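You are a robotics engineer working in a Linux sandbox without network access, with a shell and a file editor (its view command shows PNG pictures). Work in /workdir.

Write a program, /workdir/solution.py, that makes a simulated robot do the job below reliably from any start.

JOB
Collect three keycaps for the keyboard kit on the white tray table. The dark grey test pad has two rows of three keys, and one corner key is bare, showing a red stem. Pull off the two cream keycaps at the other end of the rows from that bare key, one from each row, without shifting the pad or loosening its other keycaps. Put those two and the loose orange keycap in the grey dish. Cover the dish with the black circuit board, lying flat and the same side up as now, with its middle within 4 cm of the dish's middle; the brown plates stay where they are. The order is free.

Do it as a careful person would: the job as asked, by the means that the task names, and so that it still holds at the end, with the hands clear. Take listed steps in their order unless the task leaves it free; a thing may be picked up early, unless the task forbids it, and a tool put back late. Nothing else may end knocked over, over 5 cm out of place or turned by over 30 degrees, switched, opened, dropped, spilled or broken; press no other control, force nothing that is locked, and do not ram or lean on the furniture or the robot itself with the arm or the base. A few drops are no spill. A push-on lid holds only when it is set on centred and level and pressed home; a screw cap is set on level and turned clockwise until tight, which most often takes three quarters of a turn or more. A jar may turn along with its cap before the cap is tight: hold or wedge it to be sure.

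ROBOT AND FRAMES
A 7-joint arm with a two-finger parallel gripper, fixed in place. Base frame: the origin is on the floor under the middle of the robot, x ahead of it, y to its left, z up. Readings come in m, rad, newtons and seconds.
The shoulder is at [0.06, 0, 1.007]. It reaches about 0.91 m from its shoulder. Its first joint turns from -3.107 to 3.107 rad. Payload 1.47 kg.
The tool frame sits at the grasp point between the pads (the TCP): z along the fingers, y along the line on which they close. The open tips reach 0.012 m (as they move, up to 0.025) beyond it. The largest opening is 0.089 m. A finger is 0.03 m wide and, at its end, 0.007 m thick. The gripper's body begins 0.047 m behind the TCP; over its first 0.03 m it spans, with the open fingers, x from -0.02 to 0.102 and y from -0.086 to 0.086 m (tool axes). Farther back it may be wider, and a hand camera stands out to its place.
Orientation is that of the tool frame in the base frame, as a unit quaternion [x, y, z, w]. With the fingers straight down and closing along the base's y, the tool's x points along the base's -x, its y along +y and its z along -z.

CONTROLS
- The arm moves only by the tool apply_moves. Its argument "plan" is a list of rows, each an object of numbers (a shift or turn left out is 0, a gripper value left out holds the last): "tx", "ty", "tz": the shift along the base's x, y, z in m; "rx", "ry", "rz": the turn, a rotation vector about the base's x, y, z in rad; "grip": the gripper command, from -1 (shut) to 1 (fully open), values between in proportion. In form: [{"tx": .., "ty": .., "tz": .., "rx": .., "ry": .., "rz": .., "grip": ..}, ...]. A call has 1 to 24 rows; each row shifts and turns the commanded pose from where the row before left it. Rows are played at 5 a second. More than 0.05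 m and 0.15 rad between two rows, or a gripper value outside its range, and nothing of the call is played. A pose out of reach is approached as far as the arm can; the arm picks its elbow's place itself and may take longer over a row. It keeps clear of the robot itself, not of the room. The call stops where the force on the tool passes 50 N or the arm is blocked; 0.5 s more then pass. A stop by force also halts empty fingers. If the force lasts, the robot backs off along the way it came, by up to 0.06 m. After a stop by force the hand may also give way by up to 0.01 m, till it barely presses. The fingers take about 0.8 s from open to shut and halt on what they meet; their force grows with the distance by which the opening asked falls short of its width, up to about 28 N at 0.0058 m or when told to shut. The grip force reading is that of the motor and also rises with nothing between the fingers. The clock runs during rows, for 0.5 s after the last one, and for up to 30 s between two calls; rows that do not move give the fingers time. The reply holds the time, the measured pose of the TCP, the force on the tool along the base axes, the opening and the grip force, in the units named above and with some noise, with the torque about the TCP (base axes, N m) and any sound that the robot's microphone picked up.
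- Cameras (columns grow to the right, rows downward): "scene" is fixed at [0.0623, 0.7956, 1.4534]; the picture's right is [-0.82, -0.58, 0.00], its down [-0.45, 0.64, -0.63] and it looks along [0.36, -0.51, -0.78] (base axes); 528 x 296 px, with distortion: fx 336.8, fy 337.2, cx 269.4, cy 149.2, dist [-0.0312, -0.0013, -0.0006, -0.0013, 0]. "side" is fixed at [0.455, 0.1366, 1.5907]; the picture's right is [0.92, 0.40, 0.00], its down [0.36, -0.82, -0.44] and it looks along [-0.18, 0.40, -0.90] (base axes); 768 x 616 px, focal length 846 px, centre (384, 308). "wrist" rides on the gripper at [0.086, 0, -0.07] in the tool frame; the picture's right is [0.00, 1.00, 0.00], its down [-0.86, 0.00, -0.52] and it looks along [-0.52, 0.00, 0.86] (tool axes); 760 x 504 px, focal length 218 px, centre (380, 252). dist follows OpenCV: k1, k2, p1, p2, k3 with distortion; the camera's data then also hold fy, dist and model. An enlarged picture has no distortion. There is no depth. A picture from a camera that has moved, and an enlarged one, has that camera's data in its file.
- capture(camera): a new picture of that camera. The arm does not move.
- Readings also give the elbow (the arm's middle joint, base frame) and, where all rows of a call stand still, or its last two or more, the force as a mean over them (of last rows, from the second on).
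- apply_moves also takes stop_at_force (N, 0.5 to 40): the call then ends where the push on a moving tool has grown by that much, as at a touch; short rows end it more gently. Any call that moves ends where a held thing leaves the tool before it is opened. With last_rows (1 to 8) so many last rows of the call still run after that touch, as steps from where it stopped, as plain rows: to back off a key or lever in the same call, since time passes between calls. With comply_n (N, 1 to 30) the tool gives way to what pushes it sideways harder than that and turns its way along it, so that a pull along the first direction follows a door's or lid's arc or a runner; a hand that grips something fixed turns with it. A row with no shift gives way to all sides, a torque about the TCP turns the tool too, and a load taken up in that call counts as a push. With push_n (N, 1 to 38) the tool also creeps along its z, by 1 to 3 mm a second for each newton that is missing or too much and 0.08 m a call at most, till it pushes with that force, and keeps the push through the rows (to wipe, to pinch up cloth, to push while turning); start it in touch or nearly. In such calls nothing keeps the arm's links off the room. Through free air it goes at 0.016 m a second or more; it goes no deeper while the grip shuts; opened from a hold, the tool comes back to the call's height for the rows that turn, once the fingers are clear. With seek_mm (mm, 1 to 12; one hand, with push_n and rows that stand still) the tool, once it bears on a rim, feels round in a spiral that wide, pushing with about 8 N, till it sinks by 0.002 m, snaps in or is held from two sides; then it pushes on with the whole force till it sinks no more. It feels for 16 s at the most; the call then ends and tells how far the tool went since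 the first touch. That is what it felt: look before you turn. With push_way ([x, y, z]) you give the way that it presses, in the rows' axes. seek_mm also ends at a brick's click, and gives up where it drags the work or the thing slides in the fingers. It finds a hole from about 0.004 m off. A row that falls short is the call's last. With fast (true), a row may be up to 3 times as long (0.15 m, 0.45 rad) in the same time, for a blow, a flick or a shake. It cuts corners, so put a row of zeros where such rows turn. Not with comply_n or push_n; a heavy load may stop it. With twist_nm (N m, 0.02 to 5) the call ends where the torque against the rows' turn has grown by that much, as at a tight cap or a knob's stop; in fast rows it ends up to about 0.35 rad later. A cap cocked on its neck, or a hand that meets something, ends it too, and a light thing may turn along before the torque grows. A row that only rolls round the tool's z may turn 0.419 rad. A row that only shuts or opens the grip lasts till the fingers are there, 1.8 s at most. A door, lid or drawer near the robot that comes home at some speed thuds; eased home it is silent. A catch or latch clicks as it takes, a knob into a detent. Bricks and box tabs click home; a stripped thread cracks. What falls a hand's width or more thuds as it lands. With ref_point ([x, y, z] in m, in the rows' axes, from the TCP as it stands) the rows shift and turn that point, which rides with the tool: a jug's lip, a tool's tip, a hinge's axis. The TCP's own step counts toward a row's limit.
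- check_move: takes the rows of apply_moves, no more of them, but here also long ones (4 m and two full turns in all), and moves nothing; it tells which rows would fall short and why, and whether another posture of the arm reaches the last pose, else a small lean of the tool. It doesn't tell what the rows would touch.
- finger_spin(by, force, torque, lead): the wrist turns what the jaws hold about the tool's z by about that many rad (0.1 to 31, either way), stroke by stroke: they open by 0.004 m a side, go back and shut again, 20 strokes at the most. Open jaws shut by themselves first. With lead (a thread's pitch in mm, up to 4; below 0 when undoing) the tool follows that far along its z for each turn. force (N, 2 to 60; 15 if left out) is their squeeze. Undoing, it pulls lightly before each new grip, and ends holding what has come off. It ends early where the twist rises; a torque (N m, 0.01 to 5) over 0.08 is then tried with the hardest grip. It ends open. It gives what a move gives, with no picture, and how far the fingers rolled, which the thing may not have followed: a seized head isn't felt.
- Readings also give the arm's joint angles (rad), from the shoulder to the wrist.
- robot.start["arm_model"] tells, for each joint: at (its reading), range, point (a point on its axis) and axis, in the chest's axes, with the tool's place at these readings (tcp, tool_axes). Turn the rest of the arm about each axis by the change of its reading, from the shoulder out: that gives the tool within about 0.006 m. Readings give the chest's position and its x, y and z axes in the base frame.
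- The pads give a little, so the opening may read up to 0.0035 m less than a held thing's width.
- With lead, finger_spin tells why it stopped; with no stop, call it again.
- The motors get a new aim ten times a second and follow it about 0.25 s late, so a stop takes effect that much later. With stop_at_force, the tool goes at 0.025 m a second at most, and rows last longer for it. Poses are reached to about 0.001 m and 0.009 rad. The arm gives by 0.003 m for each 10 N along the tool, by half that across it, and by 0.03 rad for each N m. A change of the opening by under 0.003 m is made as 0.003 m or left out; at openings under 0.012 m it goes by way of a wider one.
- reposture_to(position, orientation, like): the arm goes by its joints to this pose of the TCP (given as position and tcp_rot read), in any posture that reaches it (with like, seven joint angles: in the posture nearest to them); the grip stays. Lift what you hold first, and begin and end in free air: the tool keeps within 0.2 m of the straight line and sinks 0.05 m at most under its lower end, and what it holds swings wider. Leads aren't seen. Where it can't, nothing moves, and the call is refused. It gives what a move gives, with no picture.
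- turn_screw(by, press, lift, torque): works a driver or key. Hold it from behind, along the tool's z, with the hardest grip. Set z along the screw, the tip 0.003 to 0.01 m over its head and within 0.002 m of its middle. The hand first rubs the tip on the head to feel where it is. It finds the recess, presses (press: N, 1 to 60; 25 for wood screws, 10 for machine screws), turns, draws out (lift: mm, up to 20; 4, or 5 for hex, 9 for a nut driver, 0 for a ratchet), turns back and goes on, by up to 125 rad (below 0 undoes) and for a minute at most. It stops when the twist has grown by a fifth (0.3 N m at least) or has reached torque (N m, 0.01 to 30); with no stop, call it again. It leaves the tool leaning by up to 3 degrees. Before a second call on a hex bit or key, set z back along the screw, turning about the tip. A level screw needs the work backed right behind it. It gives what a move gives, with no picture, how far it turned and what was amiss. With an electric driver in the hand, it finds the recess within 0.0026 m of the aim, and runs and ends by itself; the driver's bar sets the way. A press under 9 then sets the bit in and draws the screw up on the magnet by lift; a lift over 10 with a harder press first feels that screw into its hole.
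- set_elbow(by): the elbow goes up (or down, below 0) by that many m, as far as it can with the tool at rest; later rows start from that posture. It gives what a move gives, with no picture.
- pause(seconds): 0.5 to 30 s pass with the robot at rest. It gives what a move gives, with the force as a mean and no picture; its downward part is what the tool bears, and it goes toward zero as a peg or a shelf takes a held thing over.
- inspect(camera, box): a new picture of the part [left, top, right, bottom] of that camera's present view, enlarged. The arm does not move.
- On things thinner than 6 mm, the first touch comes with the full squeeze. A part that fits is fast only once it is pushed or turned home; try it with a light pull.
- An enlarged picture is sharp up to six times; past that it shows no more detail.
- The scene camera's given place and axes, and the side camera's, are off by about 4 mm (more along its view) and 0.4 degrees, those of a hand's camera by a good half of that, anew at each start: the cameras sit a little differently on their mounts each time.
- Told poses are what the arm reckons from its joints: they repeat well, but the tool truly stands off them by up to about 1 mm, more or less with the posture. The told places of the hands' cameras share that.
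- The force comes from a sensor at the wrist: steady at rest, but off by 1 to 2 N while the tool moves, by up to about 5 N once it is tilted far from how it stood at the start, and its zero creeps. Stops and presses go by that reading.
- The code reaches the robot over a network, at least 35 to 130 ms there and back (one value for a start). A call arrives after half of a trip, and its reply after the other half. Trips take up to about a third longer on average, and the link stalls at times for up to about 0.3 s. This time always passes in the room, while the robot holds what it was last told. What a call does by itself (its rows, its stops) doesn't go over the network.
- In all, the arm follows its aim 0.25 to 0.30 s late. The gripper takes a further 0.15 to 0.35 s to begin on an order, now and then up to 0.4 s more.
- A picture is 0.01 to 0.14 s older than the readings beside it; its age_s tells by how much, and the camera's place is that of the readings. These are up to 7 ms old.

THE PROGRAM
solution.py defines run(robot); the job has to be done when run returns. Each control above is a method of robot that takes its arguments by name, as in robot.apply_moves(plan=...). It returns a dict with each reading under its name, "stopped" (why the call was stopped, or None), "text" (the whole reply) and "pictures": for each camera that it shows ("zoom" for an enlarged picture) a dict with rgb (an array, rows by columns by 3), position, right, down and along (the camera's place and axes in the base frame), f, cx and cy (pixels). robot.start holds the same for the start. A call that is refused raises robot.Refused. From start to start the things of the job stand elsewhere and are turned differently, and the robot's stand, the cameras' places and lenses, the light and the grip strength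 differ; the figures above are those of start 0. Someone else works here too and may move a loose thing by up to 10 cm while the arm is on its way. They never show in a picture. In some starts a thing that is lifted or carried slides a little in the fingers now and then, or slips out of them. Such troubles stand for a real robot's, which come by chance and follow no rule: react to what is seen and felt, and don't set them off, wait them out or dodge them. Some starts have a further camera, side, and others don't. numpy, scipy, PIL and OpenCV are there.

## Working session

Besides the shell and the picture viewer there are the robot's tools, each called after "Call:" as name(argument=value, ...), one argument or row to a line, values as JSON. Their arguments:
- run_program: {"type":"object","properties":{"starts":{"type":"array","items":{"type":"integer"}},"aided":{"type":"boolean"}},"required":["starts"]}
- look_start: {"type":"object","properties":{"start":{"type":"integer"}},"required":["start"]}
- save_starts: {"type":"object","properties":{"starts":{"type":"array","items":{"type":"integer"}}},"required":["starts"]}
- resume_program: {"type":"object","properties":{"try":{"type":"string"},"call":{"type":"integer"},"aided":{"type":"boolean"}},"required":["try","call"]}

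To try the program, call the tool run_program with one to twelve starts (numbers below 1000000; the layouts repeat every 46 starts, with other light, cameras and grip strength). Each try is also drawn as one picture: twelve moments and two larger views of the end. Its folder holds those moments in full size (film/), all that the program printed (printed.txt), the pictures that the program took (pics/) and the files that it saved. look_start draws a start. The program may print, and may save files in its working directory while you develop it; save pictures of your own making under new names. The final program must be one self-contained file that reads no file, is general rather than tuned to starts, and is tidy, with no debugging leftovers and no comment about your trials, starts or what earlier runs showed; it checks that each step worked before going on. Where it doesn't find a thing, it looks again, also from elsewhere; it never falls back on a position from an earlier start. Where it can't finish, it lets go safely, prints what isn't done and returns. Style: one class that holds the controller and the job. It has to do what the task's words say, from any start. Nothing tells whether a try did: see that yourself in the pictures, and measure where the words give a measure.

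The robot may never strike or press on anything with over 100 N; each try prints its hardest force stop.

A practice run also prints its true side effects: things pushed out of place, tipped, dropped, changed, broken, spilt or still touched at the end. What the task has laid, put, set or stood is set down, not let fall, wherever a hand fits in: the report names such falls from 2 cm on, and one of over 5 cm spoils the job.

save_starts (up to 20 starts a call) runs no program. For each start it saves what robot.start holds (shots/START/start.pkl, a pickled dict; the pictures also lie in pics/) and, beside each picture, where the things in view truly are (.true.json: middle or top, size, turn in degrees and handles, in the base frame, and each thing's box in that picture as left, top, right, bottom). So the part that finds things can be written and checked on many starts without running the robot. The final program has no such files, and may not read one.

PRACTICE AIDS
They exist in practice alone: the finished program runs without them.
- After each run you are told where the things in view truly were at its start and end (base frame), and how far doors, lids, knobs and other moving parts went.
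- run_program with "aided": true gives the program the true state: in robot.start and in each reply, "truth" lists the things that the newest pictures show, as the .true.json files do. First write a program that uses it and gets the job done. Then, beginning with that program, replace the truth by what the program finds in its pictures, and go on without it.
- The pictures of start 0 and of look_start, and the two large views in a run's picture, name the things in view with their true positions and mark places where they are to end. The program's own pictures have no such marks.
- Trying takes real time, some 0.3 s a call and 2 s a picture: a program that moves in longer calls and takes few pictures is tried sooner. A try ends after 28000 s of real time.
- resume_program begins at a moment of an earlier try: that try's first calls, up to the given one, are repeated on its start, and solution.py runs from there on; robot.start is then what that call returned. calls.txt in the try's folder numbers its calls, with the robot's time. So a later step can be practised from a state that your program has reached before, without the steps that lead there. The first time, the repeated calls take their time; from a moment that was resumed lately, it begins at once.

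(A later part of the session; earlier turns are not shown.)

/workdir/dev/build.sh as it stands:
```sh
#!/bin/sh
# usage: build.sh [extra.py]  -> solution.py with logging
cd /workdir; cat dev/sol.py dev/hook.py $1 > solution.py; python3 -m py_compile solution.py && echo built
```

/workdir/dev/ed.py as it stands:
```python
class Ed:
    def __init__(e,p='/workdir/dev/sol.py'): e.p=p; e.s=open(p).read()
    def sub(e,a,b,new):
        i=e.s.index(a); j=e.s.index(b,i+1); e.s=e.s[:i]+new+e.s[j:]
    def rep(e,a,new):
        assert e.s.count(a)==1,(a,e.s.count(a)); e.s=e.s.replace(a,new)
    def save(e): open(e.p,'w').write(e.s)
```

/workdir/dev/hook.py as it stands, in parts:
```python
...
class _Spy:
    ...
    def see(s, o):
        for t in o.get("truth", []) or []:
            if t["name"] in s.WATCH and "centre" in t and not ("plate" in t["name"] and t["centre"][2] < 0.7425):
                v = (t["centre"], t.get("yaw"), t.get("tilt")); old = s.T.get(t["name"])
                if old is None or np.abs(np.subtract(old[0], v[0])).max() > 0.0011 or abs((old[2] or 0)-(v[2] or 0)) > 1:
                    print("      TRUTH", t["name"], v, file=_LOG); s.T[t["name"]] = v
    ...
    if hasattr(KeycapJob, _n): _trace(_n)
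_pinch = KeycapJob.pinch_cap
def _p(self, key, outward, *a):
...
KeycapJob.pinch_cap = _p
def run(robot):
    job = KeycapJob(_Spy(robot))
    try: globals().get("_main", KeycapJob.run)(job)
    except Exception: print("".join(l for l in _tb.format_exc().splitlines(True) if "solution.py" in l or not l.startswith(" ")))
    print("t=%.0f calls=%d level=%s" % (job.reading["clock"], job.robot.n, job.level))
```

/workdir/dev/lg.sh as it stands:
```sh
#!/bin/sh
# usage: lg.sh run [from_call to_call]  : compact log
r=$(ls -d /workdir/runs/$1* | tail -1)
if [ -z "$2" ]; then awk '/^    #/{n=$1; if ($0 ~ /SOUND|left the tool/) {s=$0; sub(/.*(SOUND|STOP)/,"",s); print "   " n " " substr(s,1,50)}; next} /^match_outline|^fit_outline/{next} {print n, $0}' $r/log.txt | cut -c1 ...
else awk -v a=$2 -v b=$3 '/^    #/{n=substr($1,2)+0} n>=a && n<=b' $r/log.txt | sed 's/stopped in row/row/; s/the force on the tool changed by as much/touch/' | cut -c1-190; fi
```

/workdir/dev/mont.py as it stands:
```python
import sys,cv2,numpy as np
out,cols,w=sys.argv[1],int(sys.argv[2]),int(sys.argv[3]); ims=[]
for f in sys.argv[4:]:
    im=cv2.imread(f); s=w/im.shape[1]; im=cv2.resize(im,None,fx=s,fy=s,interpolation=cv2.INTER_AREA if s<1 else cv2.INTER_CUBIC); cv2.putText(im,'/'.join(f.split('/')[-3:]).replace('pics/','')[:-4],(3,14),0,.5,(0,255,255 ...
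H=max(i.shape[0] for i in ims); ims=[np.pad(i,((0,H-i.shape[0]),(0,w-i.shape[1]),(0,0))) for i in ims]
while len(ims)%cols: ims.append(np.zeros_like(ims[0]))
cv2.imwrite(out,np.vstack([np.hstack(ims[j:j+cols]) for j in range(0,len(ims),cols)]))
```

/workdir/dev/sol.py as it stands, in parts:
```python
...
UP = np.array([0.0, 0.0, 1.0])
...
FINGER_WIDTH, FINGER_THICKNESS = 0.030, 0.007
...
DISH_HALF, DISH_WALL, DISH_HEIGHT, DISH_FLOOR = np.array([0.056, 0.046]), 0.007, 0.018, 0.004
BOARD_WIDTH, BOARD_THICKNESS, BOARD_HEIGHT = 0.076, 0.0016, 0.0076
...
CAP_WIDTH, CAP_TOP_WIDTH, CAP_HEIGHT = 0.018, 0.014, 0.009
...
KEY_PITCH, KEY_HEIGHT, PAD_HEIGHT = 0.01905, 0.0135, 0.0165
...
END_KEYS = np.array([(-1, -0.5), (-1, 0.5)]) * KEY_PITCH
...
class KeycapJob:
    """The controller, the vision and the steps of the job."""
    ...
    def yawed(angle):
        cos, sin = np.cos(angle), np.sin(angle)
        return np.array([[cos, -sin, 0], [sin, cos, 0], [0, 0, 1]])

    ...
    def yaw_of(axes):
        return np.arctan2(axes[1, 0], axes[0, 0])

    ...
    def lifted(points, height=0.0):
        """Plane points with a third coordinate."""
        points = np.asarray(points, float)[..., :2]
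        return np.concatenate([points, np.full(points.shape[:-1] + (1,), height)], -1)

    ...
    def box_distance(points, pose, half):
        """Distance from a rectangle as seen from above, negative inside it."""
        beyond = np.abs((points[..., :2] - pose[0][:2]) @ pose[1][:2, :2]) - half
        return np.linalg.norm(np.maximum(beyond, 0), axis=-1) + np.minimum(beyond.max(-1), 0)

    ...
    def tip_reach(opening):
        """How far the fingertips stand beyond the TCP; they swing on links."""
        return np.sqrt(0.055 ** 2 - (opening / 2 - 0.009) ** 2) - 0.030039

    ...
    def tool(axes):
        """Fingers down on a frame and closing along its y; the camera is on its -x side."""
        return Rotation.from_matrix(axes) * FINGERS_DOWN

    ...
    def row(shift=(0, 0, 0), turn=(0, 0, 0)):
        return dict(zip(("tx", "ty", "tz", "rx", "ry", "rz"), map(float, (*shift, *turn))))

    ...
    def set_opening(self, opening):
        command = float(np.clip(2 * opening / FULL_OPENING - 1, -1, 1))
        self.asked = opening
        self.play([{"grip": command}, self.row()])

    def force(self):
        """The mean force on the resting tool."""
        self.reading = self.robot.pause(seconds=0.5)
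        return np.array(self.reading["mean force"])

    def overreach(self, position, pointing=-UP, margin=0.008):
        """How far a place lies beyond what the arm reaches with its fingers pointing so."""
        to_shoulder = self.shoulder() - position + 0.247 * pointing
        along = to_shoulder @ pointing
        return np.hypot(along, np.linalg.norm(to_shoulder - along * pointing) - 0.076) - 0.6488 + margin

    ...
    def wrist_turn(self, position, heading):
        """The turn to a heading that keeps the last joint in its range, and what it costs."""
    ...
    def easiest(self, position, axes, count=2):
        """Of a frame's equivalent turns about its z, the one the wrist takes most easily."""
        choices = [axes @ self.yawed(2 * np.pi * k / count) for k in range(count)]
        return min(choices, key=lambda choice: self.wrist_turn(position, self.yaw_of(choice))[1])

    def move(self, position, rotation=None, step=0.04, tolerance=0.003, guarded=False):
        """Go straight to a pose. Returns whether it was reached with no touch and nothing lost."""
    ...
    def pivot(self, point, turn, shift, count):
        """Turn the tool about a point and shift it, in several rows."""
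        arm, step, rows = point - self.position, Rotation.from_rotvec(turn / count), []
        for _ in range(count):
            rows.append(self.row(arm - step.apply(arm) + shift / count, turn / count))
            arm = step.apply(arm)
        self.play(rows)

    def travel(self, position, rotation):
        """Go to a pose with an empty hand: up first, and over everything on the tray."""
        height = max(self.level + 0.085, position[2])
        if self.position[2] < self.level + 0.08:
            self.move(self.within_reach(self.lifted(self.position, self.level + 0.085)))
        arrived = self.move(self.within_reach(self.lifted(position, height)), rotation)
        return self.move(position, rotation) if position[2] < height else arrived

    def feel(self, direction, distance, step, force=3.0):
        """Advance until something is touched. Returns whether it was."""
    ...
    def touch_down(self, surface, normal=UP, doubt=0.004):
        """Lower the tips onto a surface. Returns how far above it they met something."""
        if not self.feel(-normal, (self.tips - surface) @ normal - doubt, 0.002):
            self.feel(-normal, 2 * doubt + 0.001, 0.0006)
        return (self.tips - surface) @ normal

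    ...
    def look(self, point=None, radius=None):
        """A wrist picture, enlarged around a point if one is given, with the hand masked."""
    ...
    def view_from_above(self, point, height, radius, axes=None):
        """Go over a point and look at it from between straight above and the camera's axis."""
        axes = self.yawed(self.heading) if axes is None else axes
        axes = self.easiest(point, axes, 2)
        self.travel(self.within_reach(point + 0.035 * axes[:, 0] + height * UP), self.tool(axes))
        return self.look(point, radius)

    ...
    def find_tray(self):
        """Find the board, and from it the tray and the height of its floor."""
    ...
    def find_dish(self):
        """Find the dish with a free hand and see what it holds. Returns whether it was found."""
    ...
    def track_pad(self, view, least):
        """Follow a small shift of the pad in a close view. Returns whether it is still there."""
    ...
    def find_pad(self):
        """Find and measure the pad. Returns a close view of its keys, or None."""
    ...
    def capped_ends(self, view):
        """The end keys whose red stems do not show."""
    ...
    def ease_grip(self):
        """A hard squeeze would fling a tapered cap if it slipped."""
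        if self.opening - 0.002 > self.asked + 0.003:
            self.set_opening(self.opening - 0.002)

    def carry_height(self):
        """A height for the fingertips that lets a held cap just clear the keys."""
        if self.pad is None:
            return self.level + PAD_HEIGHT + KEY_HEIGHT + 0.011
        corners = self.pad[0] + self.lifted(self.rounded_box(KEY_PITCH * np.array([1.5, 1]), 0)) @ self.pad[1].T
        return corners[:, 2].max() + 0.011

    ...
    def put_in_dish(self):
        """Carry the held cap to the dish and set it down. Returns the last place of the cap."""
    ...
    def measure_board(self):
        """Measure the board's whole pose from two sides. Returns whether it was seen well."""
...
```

```bash
cd /workdir; cp dev/sol.py dev/sol_v4.py; cat > /tmp/e.py <<'EOF'
import sys; sys.path.insert(0,'/workdir/dev')
from ed import Ed
e=Ed()
e.sub('    def plan_pull(self, capped, failed):','    def carry_height(self):','''    def pull_axes(self, key, lean, pitch):
        """Finger width, closing way and pointing way of a hand that leans away from the other row."""
        along, across, normal = self.pad[1].T
        outward = np.sign(key[1]) * across
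        closing = np.cos(lean) * outward - np.sin(lean) * normal
        pointing = -np.sin(lean) * outward - np.cos(lean) * normal
        return (np.sin(pitch) * pointing - np.cos(pitch) * along, closing,
                np.cos(pitch) * pointing + np.sin(pitch) * along)

    def plan_pull(self, capped, failed):
        """Choose an end key, and how the hand leans across and along the rows.

        Beside another cap, only a strong lean lets one finger past the top edge while the other
        gets below the skirt. A lean along the rows serves only to stay within reach.
        """
        lean = np.radians(FIRST_LEAN if len(capped) == 2 else SECOND_LEAN)

        def cost(choice):
            key, pitch = choice
            top = self.pad[0] + self.pad[1] @ self.lifted(key)
            _, closing, pointing = self.pull_axes(key, lean + np.radians(7), pitch)
            finger = top + 0.022 * closing + np.outer([0.008, -0.022], self.pad[1][:, 0])
            return (1000 * max(self.overreach(top - 0.025 * pointing, pointing, 0.003), 0) + 20 * abs(pitch)
                    + 300 * max(0.004 - self.box_distance(finger, self.dish, DISH_HALF).min(), 0)
                    + sum(0.8 for old in failed if (old == key).all()) + 0.5 * (key[1] < 0))

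        key, pitch = min(((key, pitch) for key in capped for pitch in np.radians(np.arange(-15, 16))), key=cost)
        return key, lean, pitch

    def pinch_cap(self, key, lean, pitch):
        """Pinch a seated cap with a leaning hand whose lower fingertip stands on the pad's case.

        Returns whether the cap is held.
        """
        opening = 0.0225
        width, closing, pointing = self.pull_axes(key, lean, pitch)
        middle = (CAP_WIDTH - CAP_TOP_WIDTH) / 4 * np.cos(lean) + CAP_HEIGHT / 2 * np.sin(lean)
        corner = middle + opening / 2 + FINGER_THICKNESS
        depth = ((KEY_HEIGHT - corner * np.sin(lean)) / np.cos(lean) + 0.0006
                 - FINGER_WIDTH / 2 * abs(np.sin(pitch)))
        offset = middle * closing + depth * self.pull_axes(key, lean, 0)[2] - 0.007 * self.pad[1][:, 0]

        def tips():
            return self.pad[0] + self.pad[1] @ self.lifted(key) + offset

        def short_of(distance):
            return tips() - (distance + self.tip_reach(opening)) * pointing

        axes = np.array([width, np.cross(-pointing, width), -pointing]).T
        rotation = self.tool(min((axes, axes @ self.yawed(np.pi)), key=lambda choice: (
            self.wrist_turn(tips(), self.yaw_of(choice))[1] + 5 * (choice[:, 0] @ width < 0))))
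        self.set_opening(opening)
        if not (self.move(short_of(0.025), rotation, step=0.02, tolerance=0.0015)
                and self.track_pad(self.look(self.pad[0], 0.045), 2)
                and self.move(short_of(depth + 0.003), rotation, 0.008, 0.0007, guarded=True)):
            return False
        self.free_force = self.force()
        error = self.touch_down(tips(), -pointing, 0.005)
        if not -0.004 < error < 0.003:
            return False
        self.play([self.row(((opening - CAP_WIDTH) / 2 * np.tan(lean) + 0.0002) * pointing)])
        self.cap_is_loose = None
        self.set_opening(0.011)
        return 0.0145 < self.opening < 0.0205

    def rock_cap_loose(self, key, pitch):
        """Bear on the case and lever the pinched cap until it pops, then draw it off its stem.

        Returns whether it hangs free of the pad.
        """
        along, across, normal = self.pad[1].T
        outward, cap = np.sign(key[1]) * across, self.tips
        width, closing, _ = self.rotation.as_matrix().T
        heel = (cap + (self.opening / 2 + FINGER_THICKNESS) * np.sign(closing @ outward) * closing
                - FINGER_WIDTH / 2 * np.sign(width @ along) * np.sign(pitch) * width)
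        axis, angle = np.cross(normal, outward), 0.0
        self.play([self.row(-PRESS / 3 * normal)] * 3)
        for step in np.radians([3, 2, 2]):
            if self.cap_is_loose or not self.holding:
                break
            self.pivot(heel, step * axis, np.zeros(3), 2)
            angle += step
        self.play([self.row((PRESS + 0.0012) / 3 * normal)] * 3)
        self.pivot(self.tips, -angle * axis, 0.003 * normal, 3)
        if self.holding and self.cap_is_loose is not False and (self.force() - self.free_force) @ normal > -0.8:
            self.play([self.row(0.002 * normal)] * 2)
            if self.holding and (self.force() - self.free_force) @ normal > -0.8:
                return True
        if self.holding:
            self.feel(-normal, (self.tips - cap) @ normal + 0.001, 0.001, force=4.0)
        return False

    def pull_cap(self, capped, failed):
        """Pull one end cap. Returns whether it hangs in the upright hand, clear of the keys."""
        key, lean, pitch = self.plan_pull(capped, failed)
        failed.append(key)
        if not (self.pinch_cap(key, lean, pitch) and self.rock_cap_loose(key, pitch)):
            if self.holding:
                self.set_opening(0.0225)
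            self.move(self.position - 0.025 * self.rotation.apply(UP), step=0.008)
            return False
        self.move(self.position + (self.carry_height() - self.tips[2]) * UP - 0.012 * self.pad[1][:, 0], step=0.005)
        return self.holding and self.move(self.lifted(self.tips, self.carry_height() + self.tip_reach(self.opening)),
                                          self.tool(self.yawed(self.heading)), step=0.02)

''')
e.rep('''            self.reading = self.robot.apply_moves(plan=rows[first:first + 24], **options)
''','''            self.reading = self.robot.apply_moves(plan=rows[first:first + 24], **options)
            for sound in re.findall("pop|snap", str(self.reading.get("heard"))):
                self.cap_is_loose = sound == "pop"
''')
e.rep('import cv2\n','import re\n\nimport cv2\n')
e.rep('self.grasp = self.free_force = None','self.grasp = self.free_force = self.cap_is_loose = None')
e.rep('''        self.ease_grip()
''','')
e.rep('''        if self.pad:
            view = self.view_from_above(self.pad[0], 0.08''','''        self.set_opening(0.06)
        if self.pad:
            view = self.view_from_above(self.pad[0], 0.08''')
e.rep('LEAD_MIDDLE, LEAD','FIRST_LEAN, SECOND_LEAN, PRESS = 25, 16, 0.0045\nLEAD_MIDDLE, LEAD')
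e.save()
EOF
python3 /tmp/e.py; python3 - <<'EOF'
import re
s=open('/workdir/dev/hook.py').read()
a=s.index('_pinch = Key'); b=s.index('def run(robot)')
s=s[:a]+s[b:]
open('/workdir/dev/hook.py','w').write(s)
EOF
cat > dev/x8.py <<'EOF'

def _one(job, capped, keep):
    T = job.robot.T
    key, lean, pitch = job.plan_pull(capped, [] if len(capped) == 1 or FIRST is None else [END_KEYS[1 - FIRST]] * 3)
    name = "keycap one" if key[1] > 0 else "keycap four"
    p0 = T["six-key test pad"]; sounds = []; tilt = [0]
    play = KeycapJob.play
    def spy(self, rows, **k):
        r = play(self, rows, **k); tilt[0] = max(tilt[0], abs(T["six-key test pad"][2] - p0[2]))
        sounds.append((self.reading.get("heard") or "").replace(", ", "+").replace("click", "c") or "."); return r
    pinched = job.pinch_cap(key, lean, pitch)
    line = "%s lean%.0f pitch%.0f pinch%d w%.1f g%.0f %s" % (name[7:], np.degrees(lean), np.degrees(pitch), pinched, job.opening * 1000, job.reading["gripper_force"], job.reading.get("heard") or "")
    ok = False
    if pinched:
        pose = job.position, job.rotation
        KeycapJob.play = spy; ok = job.rock_cap_loose(key, pitch); KeycapJob.play = play
        p1 = T["six-key test pad"]
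        line += " [%s] ok%d w%.1f captilt%s padtilt%d shift%.0f/%d" % (" ".join(sounds), ok, job.opening * 1000, T[name][2], tilt[0], 1000 * np.linalg.norm(np.subtract(p1[0], p0[0])), p1[1] - p0[1])
        if ok and keep:
            job.move(job.position + (job.carry_height() - job.tips[2]) * UP - 0.012 * job.pad[1][:, 0], step=0.005)
            job.move(job.lifted(job.tips, job.carry_height() + job.tip_reach(job.opening)), job.tool(job.yawed(job.heading)), step=0.02)
            line += " up w%.1f" % (job.opening * 1000); job.put_in_dish(); print(line, T[name][2]); return key
        if ok: job.move(*pose, 0.002, 0.0005)
    if job.holding: job.set_opening(0.0225)
    job.move(job.position - 0.025 * job.rotation.apply(UP), step=0.008); job.find_pad()
    along, across, normal = job.pad[1].T
    for k in range(2):
        T.clear(); job.robot.see(job.robot.capture(camera="wrist"))
        if keep or abs(np.subtract(T[name][0], job.pad[0]) @ normal + 0.0045) > 0.005 or (np.subtract(T[name][0], T["keycap two"][0]) @ normal) < 0.0012: break
        top = job.pad[0] + job.pad[1] @ job.lifted(key); job.set_opening(0)
        job.travel(top - 0.009 * along + (0.006 + job.tip_reach(0)) * normal, job.tool(job.easiest(top, job.pad[1])))
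        job.play([job.row(-0.004 * normal)] * (5 + k)); line += " seat:%s" % job.reading.get("heard")
        job.move(job.position + 0.03 * normal); job.find_pad()
    print(line)
def _main(job):
    job.find_tray(); job.find_pad()
    if job.measure_board(): job.plates, job.level = job.board, job.board[0][2] - BOARD_HEIGHT
    job.find_dish()
    for stage in range(2):
        for k in range(REPS + 2):
            capped = job.capped_ends(job.find_pad())
            if len(capped) != 2 - stage: break
            if _one(job, capped, k >= REPS - 1) is not None: break
    job.find_pad(); print({k: v[0][2] for k, v in job.robot.T.items() if k in ("keycap two", "keycap five")})
REPS, FIRST = 3, 0
EOF
sh dev/build.sh dev/x8.py
```

```text
built
```

Call:
run_program(
  starts=[14,26,12],
  aided=true,
)

```text
start 14: the program ran to its end; ended at 307 s after 240 calls; force stops 0; side effects: none; picture: runs/046_start14/film.png
truly, at the start (base frame, m): keycap four middle [0.451, 0.415, 0.765], turned 0.0 degrees; test dish top [0.372, 0.582, 0.744], turned -88.0 degrees; keycap one middle [0.451, 0.434, 0.765], turned 0.0 degrees; orange keycap middle [0.37, 0.375, 0.744], turned -143.0 degrees; black circuit board middle [0.236, 0.518, 0.747], turned -90.0 degrees; grey test dish middle [0.372, 0.582, 0.749], turned -88.0 degrees; six-key test pad middle [0.47, 0.45, 0.751], turned 0.0 degrees; brown stepped plate middle [0.236, 0.516, 0.744], turned -90.0 degrees; brown stepped plate middle [0.236, 0.516, 0.741], turned -90.0 degrees; keycap two middle [0.47, 0.434, 0.765], turned 0.0 degrees; narrow red and cream diode strip middle [0.234, 0.655, 0.742], turned -177.0 degrees; keycap five middle [0.47, 0.415, 0.765], turned 0.0 degrees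; audio jack middle [0.193, 0.657, 0.743], turned -97.0 degrees; six-key test pad cord middle [0.48, 0.535, 0.766]; keycap three middle [0.489, 0.434, 0.765], turned 0.0 degrees; reset switch middle [0.185, 0.665, 0.743], turned -114.0 degrees
truly, at the end (base frame, m): keycap four middle [0.395, 0.557, 0.752], turned 0.0 degrees; test dish top [0.372, 0.584, 0.744], turned -88.0 degrees; keycap one middle [0.402, 0.582, 0.748], turned 1.0 degrees; orange keycap middle [0.37, 0.375, 0.744], turned -143.0 degrees; black circuit board middle [0.236, 0.518, 0.747], turned -90.0 degrees; grey test dish middle [0.372, 0.584, 0.749], turned -88.0 degrees; six-key test pad middle [0.475, 0.453, 0.751], turned 1.0 degrees; test key one middle [0.456, 0.436, 0.762], slid to -0.0 (shut 0.0, open 0.004); test key four middle [0.456, 0.417, 0.762], slid to -0.0 (shut 0.0, open 0.004); keycap two middle [0.475, 0.437, 0.765], turned 1.0 degrees; keycap five middle [0.475, 0.418, 0.765], turned 1.0 degrees; keycap three middle [0.494, 0.437, 0.765], turned 1.0 degrees; test key six middle [0.494, 0.418, 0.762], slid to -0.0 (shut 0.0, open 0.004); six-key test pad cord middle [0.483, 0.537, 0.767]; six-key test pad plug middle [0.47, 0.6, 0.761], turned 3.0 degrees; white eraser middle [0.6, 0.481, 0.706], turned -90.0 degrees
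truly, parts that move: test key six slides from 0 (shut) to 4 (open) mm: -0 at the start, -0 to -0 on the way, -0 at the end; test key four slides from 0 (shut) to 4 (open) mm: -0 at the start, -0 to -0 on the way, -0 at the end; test key one slides from 0 (shut) to 4 (open) mm: -0 at the start, -0 to -0 on the way, -0 at the end
four lean25 pitch0 pinch1 w17.1 g28 pop, click, click [c c . c+c] ok0 w16.8 captilt4 padtilt2 shift2/0
four lean25 pitch0 pinch1 w17.8 g29 click [. . . pop . . .] ok1 w17.8 captilt2 padtilt2 shift1/0 seat:snap, click
four lean25 pitch0 pinch1 w16.4 g22 pop, click, click, click [. . . .] ok1 w15.7 captilt13 padtilt0 shift0/0 up w15.7 104
one lean16 pitch0 pinch1 w17.1 g28  [. . . . . . .] ok1 w17.1 captilt0 padtilt0 shift0/0 seat:click seat:snap, click
one lean16 pitch0 pinch1 w17.5 g28  [. . pop . . .] ok1 w17.5 captilt2 padtilt0 shift0/0 seat:click
one lean16 pitch0 pinch1 w17.5 g28  [. . pop . . .] ok1 w17.5 captilt1 padtilt0 shift0/0 up w17.5 180
{'keycap five': 0.765, 'keycap two': 0.765}
t=306 calls=240 level=0.7398026762048082

start 26: the program ran to its end; ended at 365 s after 295 calls; force stops 0; side effects: none; picture: runs/046_start26/film.png
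truly, at the start (base frame, m): keycap four middle [0.551, 0.465, 0.765], turned 0.0 degrees; test dish top [0.444, 0.601, 0.744], turned -90.0 degrees; keycap one middle [0.551, 0.484, 0.765], turned 0.0 degrees; orange keycap middle [0.465, 0.46, 0.744], turned -130.0 degrees; black circuit board middle [0.337, 0.568, 0.747], turned -90.0 degrees; grey test dish middle [0.444, 0.601, 0.749], turned -90.0 degrees; six-key test pad middle [0.57, 0.5, 0.751], turned 0.0 degrees; kitchen scale middle [0.07, 0.43, 0.749], turned -90.0 degrees; kitchen scale tare button middle [-0.016, 0.375, 0.759], slid to -0.0 (shut 0.0, open 0.002); brown stepped plate middle [0.336, 0.566, 0.744], turned -90.0 degrees; brown stepped plate middle [0.336, 0.566, 0.741], turned -90.0 degrees
truly, at the end (base frame, m): keycap four middle [0.438, 0.581, 0.748], turned 0.0 degrees; test dish top [0.444, 0.601, 0.744], turned -90.0 degrees; keycap one middle [0.557, 0.495, 0.764], turned 4.0 degrees; orange keycap middle [0.465, 0.46, 0.744], turned -130.0 degrees; black circuit board middle [0.337, 0.568, 0.747], turned -90.0 degrees; grey test dish middle [0.444, 0.601, 0.749], turned -90.0 degrees; six-key test pad middle [0.575, 0.498, 0.751], turned 5.0 degrees; test key four middle [0.559, 0.462, 0.762], slid to -0.0 (shut 0.0, open 0.004); test key one middle [0.557, 0.481, 0.762], slid to -0.0 (shut 0.0, open 0.004); keycap five middle [0.578, 0.463, 0.765], turned 5.0 degrees; keycap two middle [0.576, 0.482, 0.765], turned 5.0 degrees; keycap three middle [0.595, 0.484, 0.765], turned 5.0 degrees; test key six middle [0.597, 0.465, 0.762], slid to -0.0 (shut 0.0, open 0.004); six-key test pad cord middle [0.578, 0.586, 0.765]; six-key test pad plug middle [0.568, 0.651,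 0.761], turned -1.0 degrees; flat pin box middle [0.706, 0.468, 0.703], turned -110.0 degrees
truly, parts that move: kitchen scale tare button slides from 0 (shut) to 2 (open) mm: -0 at the start, -0 to -0 on the way, -0 at the end; test key six slides from 0 (shut) to 4 (open) mm: -0 at the start, -0 to -0 on the way, -0 at the end; test key four slides from 0 (shut) to 4 (open) mm: -0 at the start, -0 to -0 on the way, -0 at the end; test key one slides from 0 (shut) to 4 (open) mm: -0 at the start, -0 to -0 on the way, -0 at the end
four lean25 pitch0 pinch1 w17.3 g28  [. . . . . . pop c] ok0 w10.7 captilt0 padtilt8 shift2/0 seat:click seat:snap, click
four lean25 pitch0 pinch1 w17.3 g27  [. . pop+pop+c+c . .] ok0 w10.7 captilt0 padtilt2 shift1/0 seat:click seat:snap, click
four lean25 pitch0 pinch1 w17.5 g28 click [. . . pop+c+c . . .] ok0 w8.8 captilt3 padtilt4 shift1/0
four lean25 pitch0 pinch1 w18.0 g28 click [. . . . . . .] ok1 w18.0 captilt1 padtilt0 shift0/0 up w18.0 0
one lean16 pitch15 pinch1 w16.0 g18 click [. . . . . . .] ok1 w15.5 captilt11 padtilt0 shift2/0 seat:click seat:click
one lean16 pitch15 pinch1 w16.8 g28  [. . . . . . .] ok1 w16.0 captilt9 padtilt0 shift4/2
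one lean16 pitch15 pinch0 w12.0 g2 
{'keycap five': 0.765, 'keycap two': 0.765}
t=365 calls=295 level=0.7401351864351138

start 12: the program ran to its end; ended at 311 s after 246 calls; force stops 0; side effects: none; picture: runs/046_start12/film.png
truly, at the start (base frame, m): keycap four middle [0.551, 0.415, 0.765], turned 0.0 degrees; test dish top [0.455, 0.5, 0.744], turned -90.0 degrees; keycap one middle [0.551, 0.434, 0.765], turned 0.0 degrees; orange keycap middle [0.394, 0.396, 0.744], turned -2.0 degrees; black circuit board middle [0.337, 0.518, 0.747], turned -90.0 degrees; grey test dish middle [0.455, 0.5, 0.749], turned -90.0 degrees; six-key test pad middle [0.57, 0.45, 0.751], turned 0.0 degrees; keycap five middle [0.57, 0.415, 0.765], turned 0.0 degrees; keycap two middle [0.57, 0.434, 0.765], turned 0.0 degrees; test key six middle [0.589, 0.415, 0.762], slid to -0.0 (shut 0.0, open 0.004); keycap three middle [0.589, 0.434, 0.765], turned 0.0 degrees; brown stepped plate middle [0.336, 0.516, 0.744], turned -90.0 degrees; brown stepped plate middle [0.336, 0.516, 0.741], turned -90.0 degrees; six-key test pad cord middle [0.58, 0.535, 0.766]; six-key test pad plug middle [0.57, 0.6, 0.761], turned 0.0 degrees; striped scarf middle [0.756, 0.171, 0.776]
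truly, at the end (base frame, m): keycap four middle [0.476, 0.517, 0.748], turned 0.0 degrees; test dish top [0.455, 0.5, 0.744], turned -90.0 degrees; keycap one middle [0.481, 0.521, 0.757], turned -7.0 degrees; orange keycap middle [0.394, 0.396, 0.744], turned -2.0 degrees; black circuit board middle [0.337, 0.518, 0.747], turned -90.0 degrees; grey test dish middle [0.455, 0.5, 0.749], turned -90.0 degrees; six-key test pad middle [0.575, 0.453, 0.751], turned 8.0 degrees; test key one middle [0.558, 0.434, 0.762], slid to -0.0 (shut 0.0, open 0.004); test key four middle [0.561, 0.416, 0.762], slid to -0.0 (shut 0.0, open 0.004); keycap two middle [0.577, 0.437, 0.765], turned 8.0 degrees; keycap five middle [0.579, 0.418, 0.765], turned 8.0 degrees; keycap three middle [0.596, 0.44, 0.765], turned 8.0 degrees; test key six middle [0.598, 0.421, 0.762], slid to -0.0 (shut 0.0, open 0.004); six-key test pad cord middle [0.574, 0.539, 0.767]; six-key test pad plug middle [0.568, 0.602, 0.761], turned -8.0 degrees; flat pin box middle [0.706, 0.418, 0.703], turned -110.0 degrees
truly, parts that move: test key six slides from 0 (shut) to 4 (open) mm: -0 at the start, -0 to -0 on the way, -0 at the end; test key four slides from 0 (shut) to 4 (open) mm: -0 at the start, -0 to -0 on the way, -0 at the end; test key one slides from 0 (shut) to 4 (open) mm: -0 at the start, -0 to -0 on the way, -0 at the end
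four lean25 pitch0 pinch1 w17.7 g28 pop [c . . .] ok0 w16.7 captilt4 padtilt2 shift2/0
four lean25 pitch0 pinch1 w18.0 g28  [. . . pop . . .] ok1 w18.0 captilt1 padtilt2 shift0/0 seat:click seat:snap, click
four lean25 pitch0 pinch1 w18.0 g28 click [. . . pop . . .] ok1 w18.0 captilt2 padtilt2 shift1/0 up w18.0 0
one lean16 pitch5 pinch1 w17.7 g28  [. . . . . . .] ok1 w17.7 captilt1 padtilt0 shift0/0 seat:snap, click
one lean16 pitch5 pinch1 w16.7 g28  [. c . .] ok0 w10.9 captilt0 padtilt0 shift2/6
one lean16 pitch2 pinch1 w17.7 g28  [. pop . . .] ok1 w17.7 captilt0 padtilt0 shift0/0 up w17.7 41
{'keycap two': 0.765, 'keycap five': 0.765}
t=311 calls=246 level=0.7394947692072007
```

```bash
cd /workdir; sh dev/lg.sh 046_start14 38 45 | grep -v "cord\|orange\|track_pad\|inspect" | cut -c1-150; sh dev/lg.sh 046_start12 38 45 | grep -v "cord\|orange\|track_pad\|inspect" | cut -c1-150;  sh dev/lg.sh 046_start26 39 52 | grep -v "cord\|orange\|track_pad\|inspect\|two\|five" | cut -c1-150
```

```text
    #39 apply4 t54 p[0.4436, 0.3996, 0.7933] F[-0.3, -0.2, -0.1] M[0.04, -0.05, -0.01] w0.0227 g0 j7 -0.13
    #40 pause t55 p[0.4435, 0.3995, 0.7934] F[-0.25, -0.24, -0.12] M[0.05, -0.05, -0.01] w0.0227 g0 j7 -0.13
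    #41 apply2 t56 p[0.4436, 0.4018, 0.7902] F[-0.1, 0.0, 0.0] M[0.01, -0.02, 0.0] w0.0227 g0 j7 -0.14
    #42 apply19 t60 p[0.4434, 0.4031, 0.7854] F[-0.3, -0.3, 0.2] M[0.05, -0.05, -0.01] w0.0227 g0 j7 -0.14 STOP row 15: touch 
touch_down -> -0.0001
    #43 apply1 t60 p[0.4435, 0.4032, 0.7855] F[-0.6, -0.6, 2.1] M[0.03, 0.0, 0.01] w0.0227 g0 j7 -0.14
    #44 apply2 t62 p[0.4433, 0.4035, 0.7849] F[-0.11, -0.9, 1.25] M[-0.16, 0.07, 0.03] w0.0171 g28 j7 -0.14 SOUND pop, click, click
      TRUTH keycap four ([0.451, 0.415, 0.764], 0.0, 3)
pinch_cap -> True
    #45 apply3 t64 p[0.4436, 0.404, 0.7844] F[-3.3, -2.8, 10.0] M[-0.25, 0.12, 0.01] w0.0171 g29 j7 -0.14 SOUND click
      TRUTH keycap one ([0.451, 0.434, 0.763], 3.0, 3)
    #39 apply4 t52 p[0.5437, 0.4013, 0.7939] F[-0.7, -0.2, 0.2] M[0.04, -0.08, -0.07] w0.0229 g0 j7 -0.05
    #40 apply2 t53 p[0.5433, 0.4004, 0.7928] F[-0.3, -0.1, 0.0] M[0.04, -0.03, -0.05] w0.0229 g0 j7 -0.06
    #41 pause t54 p[0.5434, 0.4004, 0.7928] F[-0.27, -0.12, 0.0] M[0.04, -0.03, -0.05] w0.0229 g0 j7 -0.06
    #42 apply2 t55 p[0.544, 0.4016, 0.7905] F[-0.4, -0.2, 0.0] M[0.05, -0.03, -0.05] w0.0229 g0 j7 -0.06
    #43 apply19 t58 p[0.5438, 0.4036, 0.7855] F[-0.3, -0.2, 0.3] M[0.05, -0.02, -0.04] w0.0229 g0 j7 -0.06 STOP row 12: touch 
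touch_down -> 0.0003
    #44 apply1 t59 p[0.5438, 0.4036, 0.7855] F[-0.8, -0.4, 2.0] M[0.06, -0.02, -0.06] w0.0229 g0 j7 -0.06
    #45 apply2 t61 p[0.5441, 0.4041, 0.7848] F[-0.83, -0.94, 1.19] M[-0.11, -0.01, -0.07] w0.0177 g28 j7 -0.05 SOUND pop
      TRUTH keycap four ([0.551, 0.415, 0.764], 0.0, 2)
      TRUTH keycap one ([0.551, 0.434, 0.764], 0.0, 2)
pinch_cap -> True
    #39 apply4 t53 p[0.5448, 0.4505, 0.794] F[0.6, -0.2, -0.4] M[0.05, 0.09, 0.04] w0.0220 g0 j7 0.07
    #40 pause t54 p[0.5448, 0.4505, 0.7941] F[0.66, -0.05, -0.59] M[0.06, 0.12, 0.05] w0.0220 g0 j7 0.07
    #41 apply3 t55 p[0.5442, 0.452, 0.7905] F[0.7, 0.2, -0.8] M[0.02, 0.1, 0.03] w0.0220 g0 j7 0.07
    #42 apply19 t58 p[0.5446, 0.4538, 0.7858] F[0.7, 0.1, -0.4] M[0.05, 0.12, 0.05] w0.0220 g0 j7 0.07 STOP row 13: touch 
touch_down -> 0.0004
    #43 apply1 t59 p[0.5447, 0.4536, 0.7857] F[0.4, -0.3, 1.4] M[0.03, 0.15, 0.05] w0.0220 g0 j7 0.07
    #44 apply2 t61 p[0.5445, 0.4542, 0.7849] F[0.89, -0.69, 0.59] M[-0.14, 0.08, -0.01] w0.0173 g28 j7 0.07
      TRUTH keycap four ([0.551, 0.465, 0.764], 0.0, 2)
pinch_cap -> True
    #45 apply3 t62 p[0.5446, 0.4541, 0.7846] F[-0.9, -2.2, 5.6] M[-0.24, 0.23, 0.05] w0.0173 g28 j7 0.07
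    #46 apply2 t64 p[0.5449, 0.4529, 0.7847] F[-1.2, -2.9, 5.8] M[-0.27, 0.25, 0.04] w0.0173 g28 j7 0.00
      TRUTH keycap four ([0.551, 0.465, 0.764], 1.0, 5)
      TRUTH keycap one ([0.551, 0.484, 0.766], 0.0, 2)
      TRUTH six-key test pad ([0.57, 0.501, 0.753], 0.0, 2)
    #47 apply2 t64 p[0.5452, 0.4514, 0.7847] F[-0.2, -1.6, 5.6] M[-0.23, 0.23, 0.05] w0.0173 g28 j7 -0.06
      TRUTH keycap four ([0.552, 0.464, 0.765], 1.0, 8)
      TRUTH keycap one ([0.552, 0.483, 0.767], 0.0, 4)
      TRUTH six-key test pad ([0.571, 0.5, 0.755], 0.0, 5)
    #48 apply2 t66 p[0.5457, 0.451, 0.7848] F[0.0, -2.6, 5.8] M[-0.24, 0.18, 0.03] w0.0173 g28 j7 -0.11
      TRUTH keycap one ([0.552, 0.483, 0.768], 0.0, 6)
    #49 apply3 t67 p[0.5444, 0.4509, 0.7858] F[1.3, -0.3, -0.3] M[-0.14, 0.11, 0.02] w0.0168 g28 j7 -0.11
      TRUTH keycap four ([0.551, 0.464, 0.766], 0.0, 10)
      TRUTH keycap one ([0.551, 0.483, 0.769], 0.0, 8)
      TRUTH six-key test pad ([0.57, 0.501, 0.758], 0.0, 8)
    #50 apply3 t68 p[0.5444, 0.4527, 0.7886] F[0.7, 0.1, -4.4] M[-0.12, 0.19, 0.04] w0.0165 g28 j7 0.09
      TRUTH keycap four ([0.551, 0.464, 0.767], 0.0, 5)
      TRUTH keycap one ([0.55, 0.483, 0.768], 0.0, 4)
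      TRUTH six-key test pad ([0.569, 0.5, 0.755], 0.0, 4)
    #51 pause t69 p[0.5452, 0.4531, 0.7895] F[0.63, 0.14, -4.23] M[-0.14, 0.18, 0.03] w0.0165 g28 j7 0.09
    #52 apply6 t70 p[0.5451, 0.4534, 0.7903] F[0.7, 0.3, 0.1] M[-0.03, 0.11, 0.04] w0.0095 g0 j7 0.07 STOP row 2: the held thing left the tool; the co
      TRUTH keycap four ([0.551, 0.468, 0.766], 0.0, 0)
      TRUTH keycap one ([0.551, 0.486, 0.765], 0.0, 0)
      TRUTH six-key test pad ([0.57, 0.502, 0.751], 0.0, 0)
```

```bash
cd /workdir; cat > dev/x5.py <<'EOF'

def _main(job):
    job.level = 0.74
    def shot(): job.look(job.tips, 0.03)
    shot()
    job.set_opening(0.011); shot()
    print(open("log.txt").read()[-700:])
EOF
sh dev/build.sh dev/x5.py
```

```text
built
```

Call:
resume_program(
  try="046_start14",
  call=43,
  aided=true,
)

```text
start 14: the program ran to its end; ended at 63 s after 5 calls; force stops 0; side effects: keycap is still touched; keycap is still touched; picture: runs/047_start14/film.png
truly, at the start (base frame, m): keycap four middle [0.451, 0.415, 0.765], turned 0.0 degrees; test dish top [0.372, 0.582, 0.744], turned -88.0 degrees; keycap one middle [0.451, 0.434, 0.765], turned 0.0 degrees; orange keycap middle [0.37, 0.375, 0.744], turned -143.0 degrees; black circuit board middle [0.236, 0.518, 0.747], turned -90.0 degrees; grey test dish middle [0.372, 0.582, 0.749], turned -88.0 degrees; six-key test pad middle [0.47, 0.45, 0.751], turned 0.0 degrees; brown stepped plate middle [0.236, 0.516, 0.744], turned -90.0 degrees; brown stepped plate middle [0.236, 0.516, 0.741], turned -90.0 degrees; keycap two middle [0.47, 0.434, 0.765], turned 0.0 degrees; narrow red and cream diode strip middle [0.234, 0.655, 0.742], turned -177.0 degrees; keycap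 five middle [0.47, 0.415, 0.765], turned 0.0 degrees; audio jack middle [0.193, 0.657, 0.743], turned -97.0 degrees; six-key test pad cord middle [0.48, 0.535, 0.766]; keycap three middle [0.489, 0.434, 0.765], turned 0.0 degrees; reset switch middle [0.185, 0.665, 0.743], turned -114.0 degrees
truly, at the end (base frame, m): keycap four middle [0.451, 0.415, 0.763], turned 0.0 degrees; test dish top [0.372, 0.582, 0.744], turned -88.0 degrees; keycap one middle [0.451, 0.434, 0.764], turned 0.0 degrees; orange keycap middle [0.37, 0.375, 0.744], turned -143.0 degrees; black circuit board middle [0.236, 0.518, 0.747], turned -90.0 degrees; grey test dish middle [0.372, 0.582, 0.749], turned -88.0 degrees; six-key test pad middle [0.47, 0.45, 0.751], turned 0.0 degrees; keycap five middle [0.47, 0.415, 0.765], turned 0.0 degrees; keycap two middle [0.47, 0.434, 0.765], turned 0.0 degrees; test key six middle [0.489, 0.415, 0.762], slid to -0.0 (shut 0.0, open 0.004); keycap three middle [0.489, 0.434, 0.765], turned 0.0 degrees; six-key test pad cord middle [0.48, 0.535, 0.766]; flat pin box middle [0.606, 0.418, 0.703], turned -110.0 degrees; white eraser middle [0.6, 0.481, 0.706], turned -90.0 degrees; six-key test pad plug middle [0.47, 0.6, 0.761], turned 0.0 degrees; small white carton middle [0.606, 0.522, 0.711], turned -88.0 degrees
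truly, parts that move: test key six slides from 0 (shut) to 4 (open) mm: -0 at the start, -0 to -0 on the way, -0 at the end
ne ([0.451, 0.434, 0.765], 0.0, 0)
      TRUTH orange keycap ([0.37, 0.375, 0.744], -143.0, 0)
      TRUTH black circuit board ([0.236, 0.518, 0.747], -90.0, 0)
      TRUTH grey test dish ([0.372, 0.582, 0.749], -88.0, 0)
      TRUTH six-key test pad ([0.47, 0.45, 0.751], 0.0, 0)
      TRUTH keycap five ([0.47, 0.415, 0.765], 0.0, 0)
      TRUTH keycap two ([0.47, 0.434, 0.765], 0.0, 0)
    #1 inspect {'camera': 'wrist', 'box': [337, 246, 432, 331]}
    #2 apply2 t63 p[0.4433, 0.4036, 0.7845] F[0.19, -0.74, 1.36] M[-0.07, -0.08, -0.04] w0.0161 g17 j7 -0.14 SOUND pop, click
      TRUTH keycap four ([0.451, 0.415, 0.763], 0.0, 7)
    #3 inspect {'camera': 'wrist', 'box': [337, 246, 432, 331]}

t=63 calls=3 level=0.74
```

```bash
cd /workdir; python3 dev/mont.py /tmp/m.png 2 760 $(ls runs/047_start14/pics/*zoom.png | tail -2)
```

```text
(no output)
```

View /tmp/m.png

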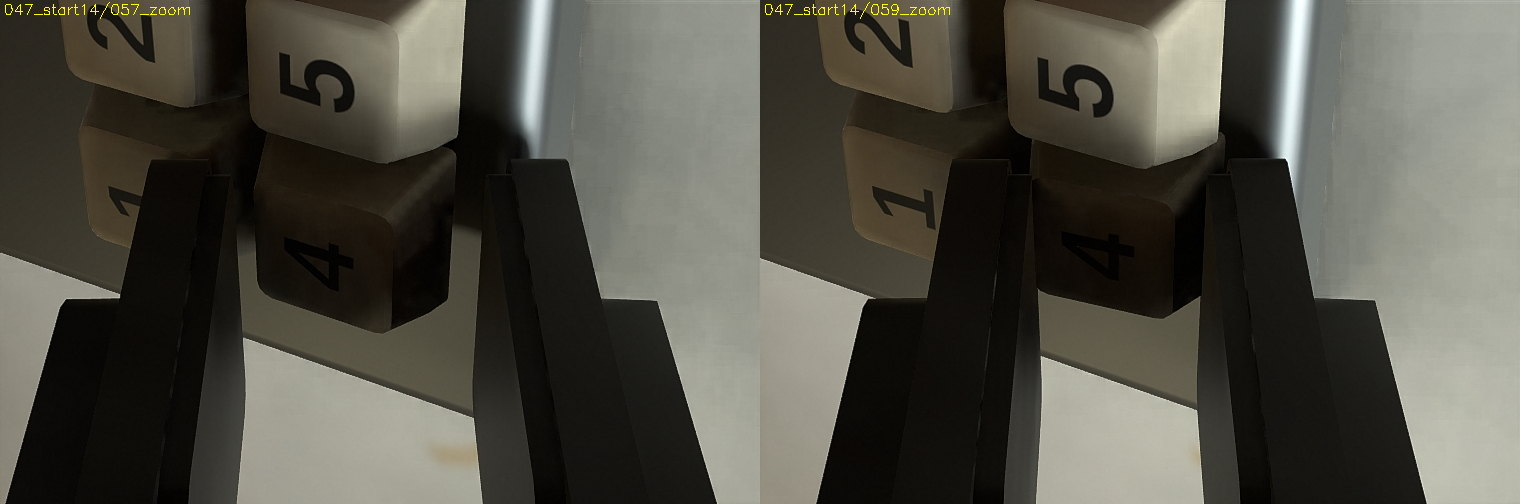

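```bash
cd /workdir; cat > dev/x9.py <<'EOF'

def _state(job):
    job.robot.T.clear(); job.robot.see(job.reading); T = job.robot.T
    return " ".join("%s z%.0f y%s t%s" % (n.split()[-1], 1000 * T[n][0][2] - 765, T[n][1], T[n][2]) for n in ("keycap one", "keycap four", "six-key test pad") if n in T)
def _seat_all(job):
    out = ""
    for key, name in zip(END_KEYS, ("keycap four", "keycap one")):
        for k in range(2):
            job.robot.T.clear(); job.robot.see(job.robot.capture(camera="wrist")); T = job.robot.T
            if not 0.0012 < T[name][0][2] - T["keycap two"][0][2] < 0.005: break
            along, across, normal = job.pad[1].T
            top = job.pad[0] + job.pad[1] @ job.lifted(key); job.set_opening(0)
            job.travel(top - 0.009 * along + (0.006 + job.tip_reach(0)) * normal, job.tool(job.easiest(top, job.pad[1])))
            job.play([job.row(-0.004 * normal)] * (6 + k)); out += " seat %s:%s" % (name[7:], job.reading.get("heard"))
            job.move(job.position + 0.03 * normal); job.find_pad()
    return out
def _squeeze(job, z, aside, ask=0.0):
    along, across, normal = job.pad[1].T
    tips = job.pad[0] - (KEY_PITCH + aside / 1000) * along + (z / 1000 - KEY_HEIGHT) * normal
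    job.set_opening(0.044); rot = job.tool(job.easiest(tips, job.pad[1]))
    job.travel(tips + (0.02 + job.tip_reach(0.036)) * normal, rot)
    job.move(tips + job.tip_reach(0.036) * normal, rot, 0.005, 0.0005)
    job.set_opening(ask)
    line = "w%.1f g%.0f %s | %s" % (job.opening * 1000, job.reading["gripper_force"], job.reading.get("heard"), _state(job))
    job.set_opening(0.044); line += " | open %s %s" % (job.reading.get("heard"), _state(job))
    job.move(job.position + 0.03 * normal); job.find_pad()
    return line + _seat_all(job)
def _main(job):
    job.set_opening(0.06); job.move(job.lifted(job.position, 1.0))
    job.find_tray(); job.find_pad()
    for v in VARIANTS: print(v, _squeeze(job, *v))
VARIANTS = [(0.7, 7), (10.5, 7), (8, 7), (0.7, 19), (10.5, 17), (10.5, 7, 0.029)]
EOF
sh dev/build.sh dev/x9.py
```

```text
built
```

Call:
resume_program(
  try="046_start14",
  call=33,
  aided=true,
)

```text
start 14: the program ran to its end; ended at 318 s after 204 calls; force stops 0; side effects: none; picture: runs/048_start14/film.png
truly, at the start (base frame, m): keycap four middle [0.451, 0.415, 0.765], turned 0.0 degrees; test dish top [0.372, 0.582, 0.744], turned -88.0 degrees; keycap one middle [0.451, 0.434, 0.765], turned 0.0 degrees; orange keycap middle [0.37, 0.375, 0.744], turned -143.0 degrees; black circuit board middle [0.236, 0.518, 0.747], turned -90.0 degrees; grey test dish middle [0.372, 0.582, 0.749], turned -88.0 degrees; six-key test pad middle [0.47, 0.45, 0.751], turned 0.0 degrees; brown stepped plate middle [0.236, 0.516, 0.744], turned -90.0 degrees; brown stepped plate middle [0.236, 0.516, 0.741], turned -90.0 degrees; keycap two middle [0.47, 0.434, 0.765], turned 0.0 degrees; narrow red and cream diode strip middle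 [0.234, 0.655, 0.742], turned -177.0 degrees; keycap five middle [0.47, 0.415, 0.765], turned 0.0 degrees; audio jack middle [0.193, 0.657, 0.743], turned -97.0 degrees; six-key test pad cord middle [0.48, 0.535, 0.766]; keycap three middle [0.489, 0.434, 0.765], turned 0.0 degrees; reset switch middle [0.185, 0.665, 0.743], turned -114.0 degrees
truly, at the end (base frame, m): keycap four middle [0.463, 0.462, 0.765], turned -2.0 degrees; test dish top [0.372, 0.582, 0.744], turned -88.0 degrees; keycap one middle [0.491, 0.533, 0.76], turned 169.0 degrees; orange keycap middle [0.37, 0.375, 0.744], turned -143.0 degrees; black circuit board middle [0.236, 0.518, 0.747], turned -90.0 degrees; grey test dish middle [0.372, 0.582, 0.749], turned -88.0 degrees; six-key test pad middle [0.483, 0.497, 0.751], turned -1.0 degrees; test key one middle [0.464, 0.481, 0.762], slid to -0.0 (shut 0.0, open 0.004); keycap five middle [0.482, 0.462, 0.765], turned -1.0 degrees; keycap two middle [0.483, 0.481, 0.765], turned -1.0 degrees; keycap three middle [0.502, 0.48, 0.765], turned -1.0 degrees; test key six middle [0.501, 0.461, 0.762], slid to -0.0 (shut 0.0, open 0.004); six-key test pad cord middle [0.492, 0.58, 0.767]; six-key test pad plug middle [0.473, 0.641, 0.761], turned 9.0 degrees; white eraser middle [0.6, 0.481, 0.706], turned -90.0 degrees; small white carton middle [0.606, 0.522, 0.711], turned -88.0 degrees
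truly, parts that move: test key six slides from 0 (shut) to 4 (open) mm: -0 at the start, -0 to -0 on the way, -0 at the end; test key one slides from 0 (shut) to 4 (open) mm: -0 at the start, -0 to -0 on the way, -0 at the end
(0.7, 7) w36.4 g27 pop, pop | one z1 y1.0 t5 four z1 y0.0 t3 pad z-14 y0.0 t0 | open snap, snap one z0 y1.0 t0 four z0 y0.0 t0 pad z-14 y0.0 t0
(10.5, 7) w0.0 g22 pop, pop, click, click | one z3 y1.0 t46 four z-2 y-2.0 t0 pad z-14 y-1.0 t0 | open None one z2 y-3.0 t41 four z-2 y-3.0 t0 pad z-14 y-4.0 t0 seat four:snap, click seat one:click, click
(8, 7) w28.3 g28 pop | one z-5 y169.0 t0 four z0 y-1.0 t0 pad z-14 y-1.0 t0 | open snap one z-5 y169.0 t0 four z0 y-1.0 t0 pad z-14 y-1.0 t0
(0.7, 19) w33.3 g28 pop | one z-5 y170.0 t0 four z0 y-6.0 t2 pad z-14 y0.0 t0 | open None one z-5 y169.0 t0 four z2 y-2.0 t0 pad z-14 y0.0 t0 seat four:snap, click
(10.5, 17) w14.3 g28 None | one z-5 y169.0 t0 four z0 y-2.0 t0 pad z-14 y-1.0 t0 | open None one z-5 y169.0 t0 four z0 y-2.0 t0 pad z-14 y-1.0 t0
(10.5, 7, 0.029) w29.0 g0 None | one z-5 y169.0 t0 four z0 y-2.0 t0 pad z-14 y-1.0 t0 | open None one z-5 y169.0 t0 four z0 y-2.0 t0 pad z-14 y-1.0 t0
t=317 calls=202 level=0.7420166422083716
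```

```bash
cd /workdir; python3 - <<'EOF'
s=open('/workdir/dev/x9.py').read()
a=s.index('def _squeeze'); 
s=s[:a]+'''def _squeeze(job, mode, aside=7, z=0.5):
    along, across, normal = job.pad[1].T
    tips = job.pad[0] - (KEY_PITCH + aside / 1000) * along + (z / 1000 - KEY_HEIGHT) * normal
    job.set_opening(0.044); rot = job.tool(job.easiest(tips, job.pad[1]))
    job.travel(tips + (0.02 + job.tip_reach(0.036)) * normal, rot)
    job.move(tips + job.tip_reach(0.036) * normal, rot, 0.005, 0.0005)
    F0 = job.force()
    job.set_opening(0.028)
    def note(tag): return "\\n   %s w%.1f g%.0f Fz%.1f %s | %s" % (tag, job.opening * 1000, job.reading["gripper_force"], job.reading["ft_force"][2] - F0[2], job.reading.get("heard") or "", _state(job))
    line = note("shut")
    if mode == "ease": job.set_opening(0.0345); line += note("ease")
    if mode in ("lift", "ease"):
        for k in range(3): job.play([job.row(0.0012 * normal)]); line += note("up")
    else:
        job.play([job.row(-0.0015 * normal)] * 3); line += note("press")
        heel, axis, step = {"y": (job.tips - 0.015 * along, -across, 2), "x": (job.tips + 0.025 * across, -along, 1.3), "-x": (job.tips - 0.025 * across, along, 1.3)}[mode]
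        for k in range(3): job.pivot(heel, np.radians(step) * axis, np.zeros(3), 2); line += note("rock")
    job.set_opening(0.042); line += note("open")
    job.move(job.position + 0.03 * normal); job.find_pad()
    return line + _seat_all(job)
def _main(job):
    job.set_opening(0.06); job.move(job.lifted(job.position, 1.0))
    job.find_tray(); job.find_pad()
    for v in VARIANTS: print(v, _squeeze(job, *v))
VARIANTS = [("lift",), ("y",), ("x",), ("ease",)]
'''
open('/workdir/dev/x9.py','w').write(s)
EOF
sh dev/build.sh dev/x9.py
```

```text
built
```

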